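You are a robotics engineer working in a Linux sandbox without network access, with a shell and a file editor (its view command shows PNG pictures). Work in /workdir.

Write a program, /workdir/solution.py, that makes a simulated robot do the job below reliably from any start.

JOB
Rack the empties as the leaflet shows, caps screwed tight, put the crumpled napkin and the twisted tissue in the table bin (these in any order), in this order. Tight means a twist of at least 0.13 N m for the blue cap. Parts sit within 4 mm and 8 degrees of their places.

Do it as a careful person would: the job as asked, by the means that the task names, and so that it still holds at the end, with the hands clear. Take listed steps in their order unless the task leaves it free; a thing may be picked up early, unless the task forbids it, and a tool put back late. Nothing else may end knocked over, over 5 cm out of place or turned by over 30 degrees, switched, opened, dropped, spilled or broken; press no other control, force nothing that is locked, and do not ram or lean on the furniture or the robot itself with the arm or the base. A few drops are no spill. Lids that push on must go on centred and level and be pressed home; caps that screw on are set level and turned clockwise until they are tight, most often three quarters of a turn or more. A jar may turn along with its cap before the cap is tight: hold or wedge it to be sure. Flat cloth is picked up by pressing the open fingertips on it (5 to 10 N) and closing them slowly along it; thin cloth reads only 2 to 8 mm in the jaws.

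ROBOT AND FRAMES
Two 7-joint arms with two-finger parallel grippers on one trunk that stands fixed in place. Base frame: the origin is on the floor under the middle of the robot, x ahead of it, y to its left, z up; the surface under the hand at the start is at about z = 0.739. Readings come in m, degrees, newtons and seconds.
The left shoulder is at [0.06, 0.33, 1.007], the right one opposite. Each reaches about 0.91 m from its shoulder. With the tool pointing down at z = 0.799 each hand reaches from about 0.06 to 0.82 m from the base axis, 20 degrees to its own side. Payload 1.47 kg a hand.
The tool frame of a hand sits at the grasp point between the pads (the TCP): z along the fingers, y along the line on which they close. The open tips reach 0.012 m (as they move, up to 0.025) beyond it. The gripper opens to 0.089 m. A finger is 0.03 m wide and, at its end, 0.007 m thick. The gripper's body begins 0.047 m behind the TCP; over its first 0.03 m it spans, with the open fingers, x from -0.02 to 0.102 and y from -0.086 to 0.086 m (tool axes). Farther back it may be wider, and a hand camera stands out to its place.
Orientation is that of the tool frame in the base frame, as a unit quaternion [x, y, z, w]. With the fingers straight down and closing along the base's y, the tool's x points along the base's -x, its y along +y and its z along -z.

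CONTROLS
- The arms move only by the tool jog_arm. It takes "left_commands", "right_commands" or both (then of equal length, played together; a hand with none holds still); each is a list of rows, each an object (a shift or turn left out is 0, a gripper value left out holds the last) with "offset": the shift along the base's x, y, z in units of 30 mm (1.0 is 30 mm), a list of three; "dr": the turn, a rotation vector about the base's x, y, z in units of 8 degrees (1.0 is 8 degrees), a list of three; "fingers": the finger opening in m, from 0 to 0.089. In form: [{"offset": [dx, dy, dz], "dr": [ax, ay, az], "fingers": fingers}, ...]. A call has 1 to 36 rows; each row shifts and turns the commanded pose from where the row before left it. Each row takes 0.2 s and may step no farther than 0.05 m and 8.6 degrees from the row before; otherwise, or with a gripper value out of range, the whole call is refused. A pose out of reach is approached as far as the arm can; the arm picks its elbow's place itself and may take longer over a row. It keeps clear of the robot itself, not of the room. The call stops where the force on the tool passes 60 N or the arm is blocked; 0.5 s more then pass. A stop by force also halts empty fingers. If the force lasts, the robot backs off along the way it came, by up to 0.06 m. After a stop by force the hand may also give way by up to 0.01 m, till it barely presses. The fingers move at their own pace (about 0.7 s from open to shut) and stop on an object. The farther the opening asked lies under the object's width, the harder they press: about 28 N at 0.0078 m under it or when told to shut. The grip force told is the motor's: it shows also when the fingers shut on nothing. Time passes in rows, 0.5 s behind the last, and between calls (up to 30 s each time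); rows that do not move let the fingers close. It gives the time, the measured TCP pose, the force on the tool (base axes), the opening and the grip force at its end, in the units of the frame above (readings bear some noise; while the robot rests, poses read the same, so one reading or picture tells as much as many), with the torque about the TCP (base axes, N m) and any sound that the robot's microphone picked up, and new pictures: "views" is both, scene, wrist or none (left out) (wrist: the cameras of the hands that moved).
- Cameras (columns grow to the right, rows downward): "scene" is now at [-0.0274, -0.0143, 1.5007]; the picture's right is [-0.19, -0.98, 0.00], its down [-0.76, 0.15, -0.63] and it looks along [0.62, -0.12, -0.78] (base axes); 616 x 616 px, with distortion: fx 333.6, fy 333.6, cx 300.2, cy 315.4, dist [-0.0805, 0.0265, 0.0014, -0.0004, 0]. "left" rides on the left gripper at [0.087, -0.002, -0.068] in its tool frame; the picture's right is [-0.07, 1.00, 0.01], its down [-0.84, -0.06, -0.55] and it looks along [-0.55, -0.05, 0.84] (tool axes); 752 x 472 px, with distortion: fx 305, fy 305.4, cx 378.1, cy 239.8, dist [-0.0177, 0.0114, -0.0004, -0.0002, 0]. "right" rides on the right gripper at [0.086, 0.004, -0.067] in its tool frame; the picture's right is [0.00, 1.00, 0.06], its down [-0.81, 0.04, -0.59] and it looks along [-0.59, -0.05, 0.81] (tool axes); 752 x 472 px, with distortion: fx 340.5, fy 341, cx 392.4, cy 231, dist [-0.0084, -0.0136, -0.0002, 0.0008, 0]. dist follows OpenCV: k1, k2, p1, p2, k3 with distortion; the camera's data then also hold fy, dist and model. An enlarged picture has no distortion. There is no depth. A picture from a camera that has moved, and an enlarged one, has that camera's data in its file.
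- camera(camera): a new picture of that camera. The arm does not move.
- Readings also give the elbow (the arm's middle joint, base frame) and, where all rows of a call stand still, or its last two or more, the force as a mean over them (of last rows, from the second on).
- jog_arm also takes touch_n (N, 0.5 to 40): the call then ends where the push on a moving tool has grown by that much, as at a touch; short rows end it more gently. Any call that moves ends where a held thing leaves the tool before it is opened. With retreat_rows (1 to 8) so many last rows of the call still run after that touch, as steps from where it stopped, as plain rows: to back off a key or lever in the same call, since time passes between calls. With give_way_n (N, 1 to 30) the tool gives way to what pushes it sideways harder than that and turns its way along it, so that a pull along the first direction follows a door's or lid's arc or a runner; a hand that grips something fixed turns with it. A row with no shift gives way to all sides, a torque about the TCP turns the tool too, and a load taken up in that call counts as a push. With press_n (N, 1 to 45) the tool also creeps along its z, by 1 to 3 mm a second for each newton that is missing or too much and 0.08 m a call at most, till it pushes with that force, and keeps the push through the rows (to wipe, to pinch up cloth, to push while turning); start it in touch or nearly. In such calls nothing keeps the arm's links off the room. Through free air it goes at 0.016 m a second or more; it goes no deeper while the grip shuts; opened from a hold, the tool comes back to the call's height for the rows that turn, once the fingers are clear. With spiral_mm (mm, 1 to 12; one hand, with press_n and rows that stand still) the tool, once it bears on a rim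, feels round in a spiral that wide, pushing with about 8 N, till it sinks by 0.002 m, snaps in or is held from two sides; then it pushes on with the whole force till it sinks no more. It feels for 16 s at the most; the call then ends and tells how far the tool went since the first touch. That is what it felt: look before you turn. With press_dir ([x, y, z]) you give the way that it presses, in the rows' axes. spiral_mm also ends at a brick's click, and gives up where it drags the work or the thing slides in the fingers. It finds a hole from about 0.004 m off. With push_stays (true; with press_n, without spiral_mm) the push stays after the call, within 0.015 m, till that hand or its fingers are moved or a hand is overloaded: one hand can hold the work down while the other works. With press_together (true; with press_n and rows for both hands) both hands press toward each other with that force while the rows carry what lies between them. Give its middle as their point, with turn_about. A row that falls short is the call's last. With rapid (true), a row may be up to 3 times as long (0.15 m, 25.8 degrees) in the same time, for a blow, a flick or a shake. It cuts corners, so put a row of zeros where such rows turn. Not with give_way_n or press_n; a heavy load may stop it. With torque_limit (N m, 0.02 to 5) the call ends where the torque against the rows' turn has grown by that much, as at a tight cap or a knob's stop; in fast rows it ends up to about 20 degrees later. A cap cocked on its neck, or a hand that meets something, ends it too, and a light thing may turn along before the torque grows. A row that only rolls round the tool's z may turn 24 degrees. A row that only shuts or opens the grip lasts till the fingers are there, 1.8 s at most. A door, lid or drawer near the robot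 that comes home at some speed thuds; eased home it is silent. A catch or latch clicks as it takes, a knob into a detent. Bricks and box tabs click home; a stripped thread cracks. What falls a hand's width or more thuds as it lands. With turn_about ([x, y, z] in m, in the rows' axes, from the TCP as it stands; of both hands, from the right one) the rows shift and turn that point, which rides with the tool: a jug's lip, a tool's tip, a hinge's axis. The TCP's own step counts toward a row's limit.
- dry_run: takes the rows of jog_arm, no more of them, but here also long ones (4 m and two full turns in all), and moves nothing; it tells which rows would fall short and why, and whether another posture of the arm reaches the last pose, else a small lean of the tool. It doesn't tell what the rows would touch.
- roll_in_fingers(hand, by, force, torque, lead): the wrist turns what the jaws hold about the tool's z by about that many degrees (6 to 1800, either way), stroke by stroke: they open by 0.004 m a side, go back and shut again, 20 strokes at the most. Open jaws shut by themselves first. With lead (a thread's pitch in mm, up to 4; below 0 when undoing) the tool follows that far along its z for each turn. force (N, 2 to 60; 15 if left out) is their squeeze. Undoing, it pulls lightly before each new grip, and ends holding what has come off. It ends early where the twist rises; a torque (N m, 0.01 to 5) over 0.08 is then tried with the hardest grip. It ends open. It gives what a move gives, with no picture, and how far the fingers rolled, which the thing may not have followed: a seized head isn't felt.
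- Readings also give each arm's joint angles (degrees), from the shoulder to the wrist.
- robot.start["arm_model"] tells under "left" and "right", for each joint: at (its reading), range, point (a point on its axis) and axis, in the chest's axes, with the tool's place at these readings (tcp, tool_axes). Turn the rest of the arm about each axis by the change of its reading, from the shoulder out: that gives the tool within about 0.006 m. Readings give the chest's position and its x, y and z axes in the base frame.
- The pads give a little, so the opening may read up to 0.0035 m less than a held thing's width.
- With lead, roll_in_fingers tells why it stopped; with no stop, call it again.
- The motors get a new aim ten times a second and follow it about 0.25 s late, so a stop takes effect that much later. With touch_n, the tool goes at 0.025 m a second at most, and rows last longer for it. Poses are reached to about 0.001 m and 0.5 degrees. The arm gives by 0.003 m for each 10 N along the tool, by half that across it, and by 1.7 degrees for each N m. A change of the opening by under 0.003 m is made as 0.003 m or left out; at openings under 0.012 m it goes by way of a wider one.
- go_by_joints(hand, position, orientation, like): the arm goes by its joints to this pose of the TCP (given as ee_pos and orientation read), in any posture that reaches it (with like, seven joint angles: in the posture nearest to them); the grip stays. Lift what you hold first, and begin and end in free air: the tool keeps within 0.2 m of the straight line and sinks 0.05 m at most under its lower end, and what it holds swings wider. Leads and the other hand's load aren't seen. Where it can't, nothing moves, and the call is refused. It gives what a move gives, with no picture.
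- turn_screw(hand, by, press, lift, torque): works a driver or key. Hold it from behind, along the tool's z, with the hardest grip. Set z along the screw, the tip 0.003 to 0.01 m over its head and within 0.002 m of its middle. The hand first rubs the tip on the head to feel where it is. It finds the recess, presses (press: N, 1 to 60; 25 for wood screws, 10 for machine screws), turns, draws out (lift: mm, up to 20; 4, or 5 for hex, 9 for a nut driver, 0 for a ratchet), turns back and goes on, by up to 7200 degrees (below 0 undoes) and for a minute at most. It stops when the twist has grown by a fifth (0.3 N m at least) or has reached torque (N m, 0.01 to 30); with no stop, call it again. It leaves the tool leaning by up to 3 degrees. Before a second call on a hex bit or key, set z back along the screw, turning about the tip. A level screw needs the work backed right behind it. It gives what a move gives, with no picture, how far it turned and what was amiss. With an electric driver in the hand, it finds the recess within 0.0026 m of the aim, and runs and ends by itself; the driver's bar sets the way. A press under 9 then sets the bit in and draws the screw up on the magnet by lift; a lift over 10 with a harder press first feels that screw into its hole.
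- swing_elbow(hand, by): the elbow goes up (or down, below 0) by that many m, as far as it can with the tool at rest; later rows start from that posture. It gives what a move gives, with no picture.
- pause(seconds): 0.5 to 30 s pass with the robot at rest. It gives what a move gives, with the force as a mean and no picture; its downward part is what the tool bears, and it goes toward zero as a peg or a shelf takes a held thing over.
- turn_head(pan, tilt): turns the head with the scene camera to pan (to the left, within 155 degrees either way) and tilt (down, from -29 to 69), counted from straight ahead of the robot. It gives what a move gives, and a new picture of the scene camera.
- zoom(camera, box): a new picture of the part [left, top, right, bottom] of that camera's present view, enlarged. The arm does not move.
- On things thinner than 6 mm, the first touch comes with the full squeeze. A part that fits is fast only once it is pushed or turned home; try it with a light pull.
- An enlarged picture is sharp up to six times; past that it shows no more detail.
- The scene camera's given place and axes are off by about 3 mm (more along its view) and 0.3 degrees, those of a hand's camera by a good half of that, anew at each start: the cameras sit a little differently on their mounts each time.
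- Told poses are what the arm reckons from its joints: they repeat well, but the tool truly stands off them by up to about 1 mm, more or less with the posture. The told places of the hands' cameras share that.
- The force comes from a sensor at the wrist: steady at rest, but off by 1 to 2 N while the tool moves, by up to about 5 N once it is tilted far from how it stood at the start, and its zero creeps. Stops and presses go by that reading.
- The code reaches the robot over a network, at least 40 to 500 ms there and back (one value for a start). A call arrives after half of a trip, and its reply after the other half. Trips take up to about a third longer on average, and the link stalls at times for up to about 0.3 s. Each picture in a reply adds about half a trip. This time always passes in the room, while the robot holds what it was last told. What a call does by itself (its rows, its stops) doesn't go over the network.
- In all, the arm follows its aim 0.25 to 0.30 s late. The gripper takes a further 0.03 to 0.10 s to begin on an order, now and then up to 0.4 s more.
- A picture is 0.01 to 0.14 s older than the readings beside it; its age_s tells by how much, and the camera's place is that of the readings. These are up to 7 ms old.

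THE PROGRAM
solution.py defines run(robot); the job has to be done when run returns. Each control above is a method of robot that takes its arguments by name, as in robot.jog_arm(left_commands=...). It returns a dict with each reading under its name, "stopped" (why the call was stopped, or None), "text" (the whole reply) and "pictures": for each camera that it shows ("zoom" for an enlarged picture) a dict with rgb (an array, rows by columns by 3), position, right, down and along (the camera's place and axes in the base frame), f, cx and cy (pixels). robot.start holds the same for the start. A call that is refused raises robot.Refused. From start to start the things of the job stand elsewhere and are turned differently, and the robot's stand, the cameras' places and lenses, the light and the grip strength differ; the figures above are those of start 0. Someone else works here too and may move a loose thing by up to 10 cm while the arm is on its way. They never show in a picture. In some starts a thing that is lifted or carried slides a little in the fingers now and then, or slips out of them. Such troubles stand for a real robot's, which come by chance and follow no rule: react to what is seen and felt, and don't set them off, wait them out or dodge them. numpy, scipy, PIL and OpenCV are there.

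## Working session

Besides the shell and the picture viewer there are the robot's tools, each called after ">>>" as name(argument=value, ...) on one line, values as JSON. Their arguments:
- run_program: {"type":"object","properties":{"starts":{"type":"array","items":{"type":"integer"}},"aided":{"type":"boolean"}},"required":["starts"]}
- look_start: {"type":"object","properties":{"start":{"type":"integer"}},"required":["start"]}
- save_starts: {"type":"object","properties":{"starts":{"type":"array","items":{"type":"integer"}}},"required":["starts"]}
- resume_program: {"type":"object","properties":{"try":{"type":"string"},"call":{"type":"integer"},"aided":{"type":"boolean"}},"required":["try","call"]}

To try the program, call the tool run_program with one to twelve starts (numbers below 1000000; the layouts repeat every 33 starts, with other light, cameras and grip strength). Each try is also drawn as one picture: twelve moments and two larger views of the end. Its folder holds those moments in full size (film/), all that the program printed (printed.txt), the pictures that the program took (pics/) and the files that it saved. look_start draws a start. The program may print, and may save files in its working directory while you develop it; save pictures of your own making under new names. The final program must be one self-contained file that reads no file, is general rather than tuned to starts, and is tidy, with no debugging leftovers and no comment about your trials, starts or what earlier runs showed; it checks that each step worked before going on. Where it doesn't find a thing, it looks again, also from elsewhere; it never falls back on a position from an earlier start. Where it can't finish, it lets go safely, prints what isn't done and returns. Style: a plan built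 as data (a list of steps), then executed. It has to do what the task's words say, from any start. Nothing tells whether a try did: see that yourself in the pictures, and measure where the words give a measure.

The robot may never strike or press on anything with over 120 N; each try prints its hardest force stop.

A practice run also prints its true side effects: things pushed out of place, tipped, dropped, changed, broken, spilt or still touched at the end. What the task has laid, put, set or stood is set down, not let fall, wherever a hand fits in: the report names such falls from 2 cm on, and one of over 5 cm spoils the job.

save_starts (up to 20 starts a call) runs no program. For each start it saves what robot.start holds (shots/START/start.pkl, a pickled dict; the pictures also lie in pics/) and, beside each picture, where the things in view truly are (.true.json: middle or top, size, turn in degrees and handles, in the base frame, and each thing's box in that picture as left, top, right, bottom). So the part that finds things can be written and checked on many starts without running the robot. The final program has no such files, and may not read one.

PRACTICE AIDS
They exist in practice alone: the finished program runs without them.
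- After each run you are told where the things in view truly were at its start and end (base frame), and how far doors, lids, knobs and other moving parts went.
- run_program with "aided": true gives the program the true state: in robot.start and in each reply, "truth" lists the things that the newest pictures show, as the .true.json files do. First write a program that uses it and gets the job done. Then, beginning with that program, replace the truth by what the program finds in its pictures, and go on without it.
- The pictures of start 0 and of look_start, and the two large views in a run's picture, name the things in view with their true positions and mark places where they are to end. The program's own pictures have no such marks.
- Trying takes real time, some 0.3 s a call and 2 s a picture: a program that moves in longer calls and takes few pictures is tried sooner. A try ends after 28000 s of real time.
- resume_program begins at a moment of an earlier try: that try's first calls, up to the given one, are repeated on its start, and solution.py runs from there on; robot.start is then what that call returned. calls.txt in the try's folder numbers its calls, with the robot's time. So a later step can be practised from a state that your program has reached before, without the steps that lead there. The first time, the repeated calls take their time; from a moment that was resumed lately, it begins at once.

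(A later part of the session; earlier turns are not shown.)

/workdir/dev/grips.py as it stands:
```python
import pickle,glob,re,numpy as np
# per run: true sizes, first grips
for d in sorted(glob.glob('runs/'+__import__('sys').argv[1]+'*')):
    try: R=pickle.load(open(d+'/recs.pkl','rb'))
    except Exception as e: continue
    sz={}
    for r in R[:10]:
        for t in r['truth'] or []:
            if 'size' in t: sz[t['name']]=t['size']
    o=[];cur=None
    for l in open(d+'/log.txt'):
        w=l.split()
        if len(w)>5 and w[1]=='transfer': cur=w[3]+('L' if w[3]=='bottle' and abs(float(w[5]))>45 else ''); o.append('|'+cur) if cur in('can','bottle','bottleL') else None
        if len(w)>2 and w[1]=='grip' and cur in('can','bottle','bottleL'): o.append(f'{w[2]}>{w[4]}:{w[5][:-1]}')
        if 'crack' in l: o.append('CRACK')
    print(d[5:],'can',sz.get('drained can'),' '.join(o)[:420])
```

>>> run_program(starts=[34,44,46,52,66,68,71,99,100,101,102,103], aided=true)

```text
start 34: the program crashed; ended at 19 s after 7 calls; force stops 0; side effects: none; picture: runs/052_start34/film.png
truly, at the start (base frame, m): drained bottle middle [0.591, -0.487, 0.813], turned -122.0 degrees; drained bottle middle [0.442, -0.469, 0.755], turned 143.0 degrees; drained can middle [0.819, 0.201, 0.795], turned -18.0 degrees; used tumbler middle [0.594, -0.376, 0.773], turned 46.0 degrees; used tumbler middle [0.465, -0.612, 0.773], turned -8.0 degrees; paper cup middle [0.421, 0.142, 0.765], turned 53.0 degrees; blue cap middle [0.449, -0.325, 0.737], turned 175.0 degrees; blue cap middle [0.52, 0.083, 0.737], turned 163.0 degrees; crumpled napkin middle [0.506, 0.261, 0.744]; twisted tissue middle [0.51, 0.137, 0.742]; table bin middle [0.64, 0.123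, 0.795], turned -85.0 degrees; clearing caddy middle [0.606, -0.155, 0.749], turned -121.0 degrees
truly, at the end (base frame, m): drained bottle middle [0.591, -0.487, 0.813], turned -122.0 degrees; drained bottle middle [0.442, -0.469, 0.755], turned 143.0 degrees; drained can middle [0.819, 0.201, 0.795], turned -18.0 degrees; used tumbler middle [0.594, -0.376, 0.773], turned 46.0 degrees; used tumbler middle [0.465, -0.612, 0.773], turned -8.0 degrees; paper cup middle [0.421, 0.142, 0.765], turned 53.0 degrees; blue cap middle [0.449, -0.325, 0.737], turned 175.0 degrees; blue cap middle [0.52, 0.083, 0.737], turned 163.0 degrees; crumpled napkin middle [0.506, 0.261, 0.744]; twisted tissue middle [0.51, 0.137, 0.742]
Traceback (most recent call last):
  File "solution.py", line 2127, in run
    c=[t for t in T if t['name']=='clearing caddy'][0]; s=max(c['size'])/.27
      ~~~~~~~~~~~~~~~~~~~~~~~~~~~~~~~~~~~~~~~~~~~~~^^^
IndexError: list index out of range

start 44: the program crashed; ended at 19 s after 7 calls; force stops 0; side effects: none; picture: runs/052_start44/film.png
truly, at the start (base frame, m): drained bottle middle [0.448, 0.297, 0.822], turned 16.0 degrees; drained bottle middle [0.55, -0.315, 0.765], turned 178.0 degrees; drained can middle [0.826, -0.329, 0.804], turned -78.0 degrees; used tumbler middle [0.629, -0.474, 0.782], turned 76.0 degrees; used tumbler middle [0.658, -0.358, 0.782], turned 71.0 degrees; paper cup middle [0.537, 0.183, 0.775], turned -164.0 degrees; blue cap middle [0.491, -0.101, 0.748], turned 14.0 degrees; blue cap middle [0.553, -0.165, 0.748], turned 88.0 degrees; crumpled napkin middle [0.502, 0.394, 0.754]; table bin top [0.769, 0.402, 0.747], turned -46.0 degrees; twisted tissue middle [0.536, 0.274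, 0.752]; clearing caddy middle [0.681, -0.031, 0.759], turned -112.0 degrees
truly, at the end (base frame, m): drained bottle middle [0.448, 0.297, 0.822], turned 16.0 degrees; drained bottle middle [0.55, -0.315, 0.765], turned 178.0 degrees; drained can middle [0.826, -0.329, 0.804], turned -78.0 degrees; used tumbler middle [0.629, -0.474, 0.782], turned 76.0 degrees; used tumbler middle [0.658, -0.358, 0.782], turned 71.0 degrees; paper cup middle [0.537, 0.183, 0.775], turned -164.0 degrees; blue cap middle [0.491, -0.101, 0.748], turned 14.0 degrees; blue cap middle [0.553, -0.165, 0.748], turned 88.0 degrees; crumpled napkin middle [0.502, 0.394, 0.754]; twisted tissue middle [0.536, 0.274, 0.752]
Traceback (most recent call last):
  File "solution.py", line 2127, in run
    c=[t for t in T if t['name']=='clearing caddy'][0]; s=max(c['size'])/.27
      ~~~~~~~~~~~~~~~~~~~~~~~~~~~~~~~~~~~~~~~~~~~~~^^^
IndexError: list index out of range

start 46: the program crashed; ended at 19 s after 7 calls; force stops 0; side effects: none; picture: runs/052_start46/film.png
truly, at the start (base frame, m): drained bottle middle [0.583, -0.762, 0.835], turned -20.0 degrees; drained bottle middle [0.354, -0.562, 0.772], turned 127.0 degrees; drained can middle [0.441, -0.296, 0.815], turned 42.0 degrees; used tumbler middle [0.571, -0.197, 0.791], turned 131.0 degrees; used tumbler middle [0.875, -0.089, 0.791], turned 101.0 degrees; paper cup middle [0.442, -0.714, 0.783], turned -34.0 degrees; blue cap middle [0.469, -0.229, 0.753], turned 132.0 degrees; blue cap middle [0.455, -0.6, 0.753], turned -61.0 degrees; crumpled napkin middle [0.721, -0.003, 0.759]; twisted tissue middle [0.665, -0.114, 0.757]; clearing caddy middle [0.589, -0.409, 0.766], turned -128.0 degrees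; leaflet middle [0.826, -0.518, 0.888], turned -135.0 degrees; table bin middle [0.739, -0.208, 0.811], turned 79.0 degrees
truly, at the end (base frame, m): drained bottle middle [0.583, -0.762, 0.835], turned -20.0 degrees; drained bottle middle [0.354, -0.562, 0.772], turned 127.0 degrees; drained can middle [0.441, -0.296, 0.815], turned 42.0 degrees; used tumbler middle [0.571, -0.197, 0.791], turned 131.0 degrees; used tumbler middle [0.875, -0.089, 0.791], turned 101.0 degrees; paper cup middle [0.442, -0.714, 0.783], turned -34.0 degrees; blue cap middle [0.469, -0.229, 0.753], turned 132.0 degrees; blue cap middle [0.455, -0.6, 0.753], turned -61.0 degrees; crumpled napkin middle [0.721, -0.003, 0.759]; twisted tissue middle [0.665, -0.114, 0.757]
Traceback (most recent call last):
  File "solution.py", line 2127, in run
    c=[t for t in T if t['name']=='clearing caddy'][0]; s=max(c['size'])/.27
      ~~~~~~~~~~~~~~~~~~~~~~~~~~~~~~~~~~~~~~~~~~~~~^^^
IndexError: list index out of range

start 52: the program crashed; ended at 22 s after 7 calls; force stops 0; side effects: none; picture: runs/052_start52/film.png
truly, at the start (base frame, m): drained bottle middle [0.79, 0.042, 0.819], turned 53.0 degrees; drained bottle middle [0.574, -0.327, 0.761], turned 139.0 degrees; drained can middle [0.45, -0.084, 0.801], turned -43.0 degrees; used tumbler middle [0.428, 0.258, 0.779], turned -126.0 degrees; used tumbler middle [0.793, -0.239, 0.779], turned 69.0 degrees; paper cup middle [0.469, 0.476, 0.771], turned -154.0 degrees; blue cap middle [0.605, -0.23, 0.744], turned -93.0 degrees; blue cap middle [0.47, 0.132, 0.744], turned 48.0 degrees; crumpled napkin middle [0.472, 0.392, 0.75]; table bin top [0.649, 0.296, 0.743], turned 115.0 degrees; twisted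 tissue middle [0.506, 0.272, 0.748]; clearing caddy middle [0.611, -0.013, 0.756], turned -101.0 degrees; table bin middle [0.649, 0.296, 0.805], turned 115.0 degrees
truly, at the end (base frame, m): drained bottle middle [0.79, 0.042, 0.819], turned 53.0 degrees; drained bottle middle [0.574, -0.327, 0.761], turned 139.0 degrees; drained can middle [0.45, -0.084, 0.801], turned -43.0 degrees; used tumbler middle [0.428, 0.258, 0.779], turned -126.0 degrees; used tumbler middle [0.793, -0.239, 0.779], turned 69.0 degrees; paper cup middle [0.469, 0.476, 0.771], turned -154.0 degrees; blue cap middle [0.605, -0.23, 0.744], turned -93.0 degrees; blue cap middle [0.47, 0.132, 0.744], turned 48.0 degrees; crumpled napkin middle [0.472, 0.392, 0.75]; twisted tissue middle [0.506, 0.272, 0.748]
Traceback (most recent call last):
  File "solution.py", line 2127, in run
    c=[t for t in T if t['name']=='clearing caddy'][0]; s=max(c['size'])/.27
      ~~~~~~~~~~~~~~~~~~~~~~~~~~~~~~~~~~~~~~~~~~~~~^^^
IndexError: list index out of range

start 66: the program crashed; ended at 19 s after 7 calls; force stops 0; side effects: none; picture: runs/052_start66/film.png
truly, at the start (base frame, m): drained bottle middle [0.659, -0.593, 0.826], turned -93.0 degrees; drained bottle middle [0.528, -0.457, 0.765], turned 178.0 degrees; drained can middle [0.439, -0.288, 0.807], turned -79.0 degrees; used tumbler middle [0.643, 0.282, 0.784], turned 72.0 degrees; used tumbler middle [0.659, -0.391, 0.784], turned 79.0 degrees; paper cup middle [0.818, 0.302, 0.776], turned 97.0 degrees; blue cap middle [0.513, -0.587, 0.747], turned 82.0 degrees; blue cap middle [0.474, -0.07, 0.747], turned -14.0 degrees; crumpled napkin middle [0.488, 0.242, 0.753]; twisted tissue middle [0.511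, 0.12, 0.751]; table bin middle [0.687, 0.074, 0.803], turned 106.0 degrees; clearing caddy middle [0.649, -0.161, 0.759], turned -89.0 degrees
truly, at the end (base frame, m): drained bottle middle [0.659, -0.593, 0.826], turned -93.0 degrees; drained bottle middle [0.528, -0.457, 0.765], turned 178.0 degrees; drained can middle [0.439, -0.288, 0.807], turned -79.0 degrees; used tumbler middle [0.643, 0.282, 0.784], turned 72.0 degrees; used tumbler middle [0.659, -0.391, 0.784], turned 79.0 degrees; paper cup middle [0.818, 0.302, 0.776], turned 97.0 degrees; blue cap middle [0.513, -0.587, 0.747], turned 82.0 degrees; blue cap middle [0.474, -0.07, 0.747], turned -14.0 degrees; crumpled napkin middle [0.488, 0.242, 0.753]; twisted tissue middle [0.511, 0.12, 0.751]
Traceback (most recent call last):
  File "solution.py", line 2127, in run
    c=[t for t in T if t['name']=='clearing caddy'][0]; s=max(c['size'])/.27
      ~~~~~~~~~~~~~~~~~~~~~~~~~~~~~~~~~~~~~~~~~~~~~^^^
IndexError: list index out of range

start 68: the program crashed; ended at 19 s after 7 calls; force stops 0; side effects: none; picture: runs/052_start68/film.png
truly, at the start (base frame, m): drained bottle middle [0.52, -0.308, 0.829], turned -56.0 degrees; drained bottle middle [0.473, -0.455, 0.769], turned 157.0 degrees; drained can middle [0.812, -0.236, 0.81], turned 22.0 degrees; used tumbler middle [0.672, 0.379, 0.787], turned -138.0 degrees; used tumbler middle [0.342, 0.046, 0.787], turned 121.0 degrees; paper cup middle [0.729, -0.249, 0.779], turned -51.0 degrees; blue cap middle [0.424, -0.015, 0.751], turned -180.0 degrees; blue cap middle [0.391, -0.26, 0.751], turned -133.0 degrees; crumpled napkin middle [0.376, 0.287, 0.757]; twisted tissue middle [0.414, 0.168, 0.755];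 clearing caddy middle [0.599, -0.078, 0.763], turned -111.0 degrees; table bin middle [0.576, 0.194, 0.809], turned 17.0 degrees
truly, at the end (base frame, m): drained bottle middle [0.52, -0.308, 0.829], turned -56.0 degrees; drained bottle middle [0.473, -0.455, 0.769], turned 157.0 degrees; drained can middle [0.812, -0.236, 0.81], turned 22.0 degrees; used tumbler middle [0.672, 0.379, 0.787], turned -138.0 degrees; used tumbler middle [0.342, 0.046, 0.787], turned 121.0 degrees; paper cup middle [0.729, -0.249, 0.779], turned -51.0 degrees; blue cap middle [0.424, -0.015, 0.751], turned -180.0 degrees; blue cap middle [0.391, -0.26, 0.751], turned -133.0 degrees; crumpled napkin middle [0.376, 0.287, 0.757]; twisted tissue middle [0.414, 0.168, 0.755]
Traceback (most recent call last):
  File "solution.py", line 2127, in run
    c=[t for t in T if t['name']=='clearing caddy'][0]; s=max(c['size'])/.27
      ~~~~~~~~~~~~~~~~~~~~~~~~~~~~~~~~~~~~~~~~~~~~~^^^
IndexError: list index out of range

start 71: the program crashed; ended at 19 s after 7 calls; force stops 0; side effects: none; picture: runs/052_start71/film.png
truly, at the start (base frame, m): drained bottle middle [0.751, -0.479, 0.826], turned 50.0 degrees; drained bottle middle [0.439, -0.302, 0.762], turned 163.0 degrees; drained can middle [0.58, -0.347, 0.806], turned -99.0 degrees; used tumbler middle [0.727, 0.261, 0.782], turned 64.0 degrees; used tumbler middle [0.605, -0.426, 0.782], turned 1.0 degrees; paper cup middle [0.61, 0.082, 0.774], turned 154.0 degrees; blue cap middle [0.569, 0.032, 0.744], turned 122.0 degrees; blue cap middle [0.513, -0.017, 0.744], turned 87.0 degrees; crumpled napkin middle [0.629, 0.271, 0.749]; twisted tissue middle [0.621, 0.147, 0.747]; clearing caddy middle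 [0.703, -0.159, 0.757], turned -56.0 degrees; table bin middle [0.834, 0.138, 0.806], turned -3.0 degrees
truly, at the end (base frame, m): drained bottle middle [0.751, -0.479, 0.826], turned 50.0 degrees; drained bottle middle [0.439, -0.302, 0.762], turned 163.0 degrees; drained can middle [0.58, -0.347, 0.806], turned -99.0 degrees; used tumbler middle [0.727, 0.261, 0.782], turned 64.0 degrees; used tumbler middle [0.605, -0.426, 0.782], turned 1.0 degrees; paper cup middle [0.61, 0.082, 0.774], turned 154.0 degrees; blue cap middle [0.569, 0.032, 0.744], turned 122.0 degrees; blue cap middle [0.513, -0.017, 0.744], turned 87.0 degrees; crumpled napkin middle [0.629, 0.271, 0.749]; twisted tissue middle [0.621, 0.147, 0.747]
Traceback (most recent call last):
  File "solution.py", line 2127, in run
    c=[t for t in T if t['name']=='clearing caddy'][0]; s=max(c['size'])/.27
      ~~~~~~~~~~~~~~~~~~~~~~~~~~~~~~~~~~~~~~~~~~~~~^^^
IndexError: list index out of range

start 99: the program crashed; ended at 20 s after 7 calls; force stops 0; side effects: none; picture: runs/052_start99/film.png
truly, at the start (base frame, m): drained bottle middle [0.659, -0.593, 0.826], turned -93.0 degrees; drained bottle middle [0.528, -0.457, 0.765], turned 178.0 degrees; drained can middle [0.439, -0.288, 0.807], turned -79.0 degrees; used tumbler middle [0.643, 0.282, 0.784], turned 72.0 degrees; used tumbler middle [0.659, -0.392, 0.784], turned 79.0 degrees; paper cup middle [0.819, 0.301, 0.776], turned 97.0 degrees; blue cap middle [0.513, -0.587, 0.747], turned 82.0 degrees; blue cap middle [0.474, -0.07, 0.747], turned -14.0 degrees; crumpled napkin middle [0.489, 0.242, 0.753]; table bin top [0.687, 0.074, 0.745], turned 106.0 degrees; twisted tissue middle [0.511,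 0.12, 0.751]; table bin middle [0.687, 0.074, 0.803], turned 106.0 degrees; clearing caddy middle [0.649, -0.161, 0.759], turned -89.0 degrees
truly, at the end (base frame, m): drained bottle middle [0.659, -0.593, 0.826], turned -93.0 degrees; drained bottle middle [0.528, -0.457, 0.765], turned 178.0 degrees; drained can middle [0.439, -0.288, 0.807], turned -79.0 degrees; used tumbler middle [0.643, 0.282, 0.784], turned 72.0 degrees; used tumbler middle [0.659, -0.392, 0.784], turned 79.0 degrees; paper cup middle [0.819, 0.301, 0.776], turned 97.0 degrees; blue cap middle [0.513, -0.587, 0.747], turned 82.0 degrees; blue cap middle [0.474, -0.07, 0.747], turned -14.0 degrees; crumpled napkin middle [0.489, 0.242, 0.753]; twisted tissue middle [0.511, 0.12, 0.751]
Traceback (most recent call last):
  File "solution.py", line 2127, in run
    c=[t for t in T if t['name']=='clearing caddy'][0]; s=max(c['size'])/.27
      ~~~~~~~~~~~~~~~~~~~~~~~~~~~~~~~~~~~~~~~~~~~~~^^^
IndexError: list index out of range

start 100: the program crashed; ended at 19 s after 7 calls; force stops 0; side effects: none; picture: runs/052_start100/film.png
truly, at the start (base frame, m): drained bottle middle [0.591, -0.487, 0.813], turned -122.0 degrees; drained bottle middle [0.442, -0.469, 0.755], turned 143.0 degrees; drained can middle [0.819, 0.201, 0.795], turned -18.0 degrees; used tumbler middle [0.594, -0.376, 0.773], turned 46.0 degrees; used tumbler middle [0.465, -0.612, 0.773], turned -8.0 degrees; paper cup middle [0.421, 0.142, 0.765], turned 53.0 degrees; blue cap middle [0.449, -0.325, 0.737], turned 175.0 degrees; blue cap middle [0.52, 0.083, 0.737], turned 163.0 degrees; crumpled napkin middle [0.506, 0.261, 0.744]; twisted tissue middle [0.51, 0.137, 0.742]; clearing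 caddy middle [0.606, -0.155, 0.749], turned -121.0 degrees; table bin middle [0.64, 0.123, 0.795], turned -85.0 degrees
truly, at the end (base frame, m): drained bottle middle [0.591, -0.487, 0.813], turned -122.0 degrees; drained bottle middle [0.442, -0.469, 0.755], turned 143.0 degrees; drained can middle [0.819, 0.201, 0.795], turned -18.0 degrees; used tumbler middle [0.594, -0.376, 0.773], turned 46.0 degrees; used tumbler middle [0.465, -0.612, 0.773], turned -8.0 degrees; paper cup middle [0.421, 0.142, 0.765], turned 53.0 degrees; blue cap middle [0.449, -0.325, 0.737], turned 175.0 degrees; blue cap middle [0.52, 0.083, 0.737], turned 163.0 degrees; crumpled napkin middle [0.506, 0.261, 0.744]; twisted tissue middle [0.51, 0.137, 0.742]
Traceback (most recent call last):
  File "solution.py", line 2127, in run
    c=[t for t in T if t['name']=='clearing caddy'][0]; s=max(c['size'])/.27
      ~~~~~~~~~~~~~~~~~~~~~~~~~~~~~~~~~~~~~~~~~~~~~^^^
IndexError: list index out of range

start 101: the program crashed; ended at 19 s after 7 calls; force stops 0; side effects: none; picture: runs/052_start101/film.png
truly, at the start (base frame, m): drained bottle middle [0.52, -0.308, 0.829], turned -56.0 degrees; drained bottle middle [0.473, -0.455, 0.769], turned 157.0 degrees; drained can middle [0.812, -0.236, 0.81], turned 22.0 degrees; used tumbler middle [0.672, 0.379, 0.787], turned -138.0 degrees; used tumbler middle [0.342, 0.046, 0.787], turned 121.0 degrees; paper cup middle [0.729, -0.249, 0.779], turned -51.0 degrees; blue cap middle [0.424, -0.015, 0.751], turned -180.0 degrees; blue cap middle [0.391, -0.26, 0.751], turned -133.0 degrees; crumpled napkin middle [0.376, 0.287, 0.757]; twisted tissue middle [0.414, 0.168, 0.755]; clearing caddy middle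 [0.599, -0.078, 0.763], turned -111.0 degrees; table bin middle [0.576, 0.194, 0.809], turned 17.0 degrees
truly, at the end (base frame, m): drained bottle middle [0.52, -0.308, 0.829], turned -56.0 degrees; drained bottle middle [0.473, -0.455, 0.769], turned 157.0 degrees; drained can middle [0.812, -0.236, 0.81], turned 22.0 degrees; used tumbler middle [0.672, 0.379, 0.787], turned -138.0 degrees; used tumbler middle [0.342, 0.046, 0.787], turned 121.0 degrees; paper cup middle [0.729, -0.249, 0.779], turned -51.0 degrees; blue cap middle [0.424, -0.015, 0.751], turned -180.0 degrees; blue cap middle [0.391, -0.26, 0.751], turned -133.0 degrees; crumpled napkin middle [0.376, 0.287, 0.757]; twisted tissue middle [0.414, 0.168, 0.755]
Traceback (most recent call last):
  File "solution.py", line 2127, in run
    c=[t for t in T if t['name']=='clearing caddy'][0]; s=max(c['size'])/.27
      ~~~~~~~~~~~~~~~~~~~~~~~~~~~~~~~~~~~~~~~~~~~~~^^^
IndexError: list index out of range

start 102: the program crashed; ended at 19 s after 7 calls; force stops 0; side effects: none; picture: runs/052_start102/film.png
truly, at the start (base frame, m): drained bottle middle [0.664, -0.272, 0.837], turned 120.0 degrees; drained bottle middle [0.495, -0.333, 0.773], turned -175.0 degrees; drained can middle [0.532, 0.318, 0.817], turned -170.0 degrees; used tumbler middle [0.834, -0.292, 0.793], turned 37.0 degrees; used tumbler middle [0.661, -0.191, 0.793], turned -74.0 degrees; paper cup middle [0.394, 0.214, 0.784], turned 38.0 degrees; blue cap middle [0.457, -0.017, 0.754], turned 96.0 degrees; blue cap middle [0.394, 0.14, 0.754], turned 7.0 degrees; crumpled napkin middle [0.411, 0.367, 0.759]; twisted tissue middle [0.454, 0.25, 0.757]; table bin middle [0.684, 0.301, 0.814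], turned -161.0 degrees; clearing caddy middle [0.631, 0.058, 0.767], turned -37.0 degrees
truly, at the end (base frame, m): drained bottle middle [0.664, -0.272, 0.837], turned 120.0 degrees; drained bottle middle [0.495, -0.333, 0.773], turned -175.0 degrees; drained can middle [0.532, 0.318, 0.817], turned -170.0 degrees; used tumbler middle [0.834, -0.292, 0.793], turned 37.0 degrees; used tumbler middle [0.661, -0.191, 0.793], turned -74.0 degrees; paper cup middle [0.394, 0.214, 0.784], turned 38.0 degrees; blue cap middle [0.457, -0.017, 0.754], turned 96.0 degrees; blue cap middle [0.394, 0.14, 0.754], turned 7.0 degrees; crumpled napkin middle [0.411, 0.367, 0.759]; twisted tissue middle [0.454, 0.25, 0.757]
Traceback (most recent call last):
  File "solution.py", line 2127, in run
    c=[t for t in T if t['name']=='clearing caddy'][0]; s=max(c['size'])/.27
      ~~~~~~~~~~~~~~~~~~~~~~~~~~~~~~~~~~~~~~~~~~~~~^^^
IndexError: list index out of range

start 103: the program crashed; ended at 19 s after 7 calls; force stops 0; side effects: none; picture: runs/052_start103/film.png
truly, at the start (base frame, m): drained bottle middle [0.741, -0.442, 0.826], turned 158.0 degrees; drained bottle middle [0.492, -0.538, 0.766], turned 173.0 degrees; drained can middle [0.672, -0.43, 0.807], turned -141.0 degrees; used tumbler middle [0.792, 0.239, 0.784], turned -95.0 degrees; used tumbler middle [0.553, 0.131, 0.784], turned -7.0 degrees; paper cup middle [0.708, -0.613, 0.776], turned 70.0 degrees; blue cap middle [0.534, -0.169, 0.748], turned 9.0 degrees; blue cap middle [0.575, -0.071, 0.748], turned -138.0 degrees; crumpled napkin middle [0.624, 0.214, 0.753]; twisted tissue middle [0.626, 0.089, 0.751]; clearing caddy middle [0.678, -0.221, 0.76], turned -118.0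 degrees
truly, at the end (base frame, m): drained bottle middle [0.741, -0.442, 0.826], turned 158.0 degrees; drained bottle middle [0.492, -0.538, 0.766], turned 173.0 degrees; drained can middle [0.672, -0.43, 0.807], turned -141.0 degrees; used tumbler middle [0.792, 0.239, 0.784], turned -95.0 degrees; used tumbler middle [0.553, 0.131, 0.784], turned -7.0 degrees; paper cup middle [0.708, -0.613, 0.776], turned 70.0 degrees; blue cap middle [0.534, -0.169, 0.748], turned 9.0 degrees; blue cap middle [0.575, -0.071, 0.748], turned -138.0 degrees; crumpled napkin middle [0.624, 0.214, 0.753]; twisted tissue middle [0.626, 0.089, 0.751]
Traceback (most recent call last):
  File "solution.py", line 2127, in run
    c=[t for t in T if t['name']=='clearing caddy'][0]; s=max(c['size'])/.27
      ~~~~~~~~~~~~~~~~~~~~~~~~~~~~~~~~~~~~~~~~~~~~~^^^
IndexError: list index out of range
```

```bash
cd /workdir; for k in can neck lying; do for d in runs/052_*; do echo "${d#runs/052_start} $(grep ^$k $d/out.txt)"; done; done
```

```text
100 
101 
102 
103 
34 
44 
46 
52 
66 
68 
71 
99 
100 
101 
102 
103 
34 
44 
46 
52 
66 
68 
71 
99 
100 
101 
102 
103 
34 
44 
46 
52 
66 
68 
71 
99 grep: runs/052_start100/out.txt: No such file or directory
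grep: runs/052_start101/out.txt: No such file or directory
grep: runs/052_start102/out.txt: No such file or directory
grep: runs/052_start103/out.txt: No such file or directory
grep: runs/052_start34/out.txt: No such file or directory
grep: runs/052_start44/out.txt: No such file or directory
grep: runs/052_start46/out.txt: No such file or directory
grep: runs/052_start52/out.txt: No such file or directory
grep: runs/052_start66/out.txt: No such file or directory
grep: runs/052_start68/out.txt: No such file or directory
grep: runs/052_start71/out.txt: No such file or directory
grep: runs/052_start99/out.txt: No such file or directory
grep: runs/052_start100/out.txt: No such file or directory
grep: runs/052_start101/out.txt: No such file or directory
grep: runs/052_start102/out.txt: No such file or directory
grep: runs/052_start103/out.txt: No such file or directory
grep: runs/052_start34/out.txt: No such file or directory
grep: runs/052_start44/out.txt: No such file or directory
grep: runs/052_start46/out.txt: No such file or directory
grep: runs/052_start52/out.txt: No such file or directory
grep: runs/052_start66/out.txt: No such file or directory
grep: runs/052_start68/out.txt: No such file or directory
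grep: runs/052_start71/out.txt: No such file or directory
grep: runs/052_start99/out.txt: No such file or directory
grep: runs/052_start100/out.txt: No such file or directory
grep: runs/052_start101/out.txt: No such file or directory
grep: runs/052_start102/out.txt: No such file or directory
grep: runs/052_start103/out.txt: No such file or directory
grep: runs/052_start34/out.txt: No such file or directory
grep: runs/052_start44/out.txt: No such file or directory
grep: runs/052_start46/out.txt: No such file or directory
grep: runs/052_start52/out.txt: No such file or directory
grep: runs/052_start66/out.txt: No such file or directory
grep: runs/052_start68/out.txt: No such file or directory
grep: runs/052_start71/out.txt: No such file or directory
grep: runs/052_start99/out.txt: No such file or directory
```

```bash
cd /workdir; ls; wc -l src/*.py; cat dev/exp/grips.py
```

```text
dev
out
pics
runs
shots
solution.py
src
start0
    74 src/00_head.py
    31 src/05_steps.py
   330 src/10_world.py
    95 src/15_hand.py
   192 src/20_view.py
   208 src/25_find.py
    83 src/27_stock.py
   414 src/30_plan.py
   156 src/40_arms.py
   535 src/50_job.py
  2118 total

import builtins
RECIPE={'can':[('w',1.8)]*4+[('c',2.5)]*3,'neck':[('c',3.8)]*5+[('c',2.0)]*5,'lying':[('c',5.8)]*5+[('c',4.0)]*5}
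def run(robot):
    job=Job(robot); w=job.world; job.raise_hands(); v=job.look('scene'); T=job.link.readings['truth']
    N={'drained bottle':'bottle','drained can':'can','used tumbler':'glass','paper cup':'cup','blue cap':'cap'}
    can=[t for t in T if t['name']=='drained can'][0]; z=can['foot_top_z'][0]
    w.table=find_table(v,z)
    c=[t for t in T if t['name']=='clearing caddy'][0]; s=max(c['size'])/.27
    w.caddy=Caddy(np.array([*c['centre'][:2],z]),c['yaw']+90,s)
    for t in T:
        if 'centre' not in t: continue
        spot=np.array([*t['centre'][:2],z])
        if t['name']=='table bin': w.bin=Thing(KINDS['bin'],spot,UP,np.full(2,1.05))
        if t['name'] in N:
            th=Thing(KINDS[N[t['name']]],spot,UP,np.full(2,s))
            w.loose.append(th.laid_down(spot,t['yaw']-92) if t['tilt']>45 else th)
    out=open('out.txt','w')
    for th in [t for t in w.loose if t.kind.name in('can','bottle')]:
        key='can' if th.kind.name=='can' else 'lying' if th.toppled else 'neck'
        if key not in RECIPE: continue
        o=[]
        try:
            sp,g,pick,_=max(picks(w,th),key=lambda p:p[3]); arm=job.arms[sp.side]; o.append(f'{key} {sp.side[0]}{g.tilt:.0f} {g.width*1000:.1f}')
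            def aim(spread):
                nonlocal g,pick
                vw=job.look(arm.side); vw.cover_before(th,w.bodies())
                f,_=find_near([vw],th,spread); th.foot,th.axis=f.foot,f.axis
                t=min((t for t in job.link.readings['truth'] if N.get(t['name'])==th.kind.name),key=lambda t:gap(t['centre'],th.middle))
                th.foot=th.foot+(t['centre']-th.middle)*[1,1,0]
                if not th.toppled and t['tilt']>10: raise Setback('fell')
                g=grasp_of(th,g.tilt); ps=sp.windings(g.poses); pick=ps[np.argmin(np.abs(ps[:,3]-pick[3]))]
            job.go(arm,raised(pick,g.rise),g.opening)
            for _ in range(3 if th.toppled else 1): aim(.01); arm.reach(raised(pick,g.rise),.002)
            def ev(): 
                r=job.link.readings; return 'C'*('crack' in r['text'])+'L'*('left the' in (r['stopped'] or ''))
            for mode,d in RECIPE[key]:
                if mode=='w':
                    arm.reach(raised(pick,.035),.002); aim(.006); arm.reach(raised(pick,.035),.0012); arm.grip(g.width-d/1000); arm.move(pick,.003,touch_n=14)
                else:
                    arm.move(pick,.006); arm.grip(g.width-d/1000)
                a=f'{mode}{(g.width-arm.opening)*1000:.1f}:{arm.read("finger_force")}'+ev()
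                arm.move(raised(pick,.05)); a+=f'/{arm.read("finger_force")}'+ev()
                arm.move(raised(pick,.001),.008); a+=ev(); o.append(a)
                arm.grip(g.opening)
                if 'C' in a: break
            arm.reach(raised(pick,g.rise),.004)
        except (Setback,ValueError) as e:
            o.append(str(e)[:30])
        builtins.print(*o,file=out,flush=True)
```

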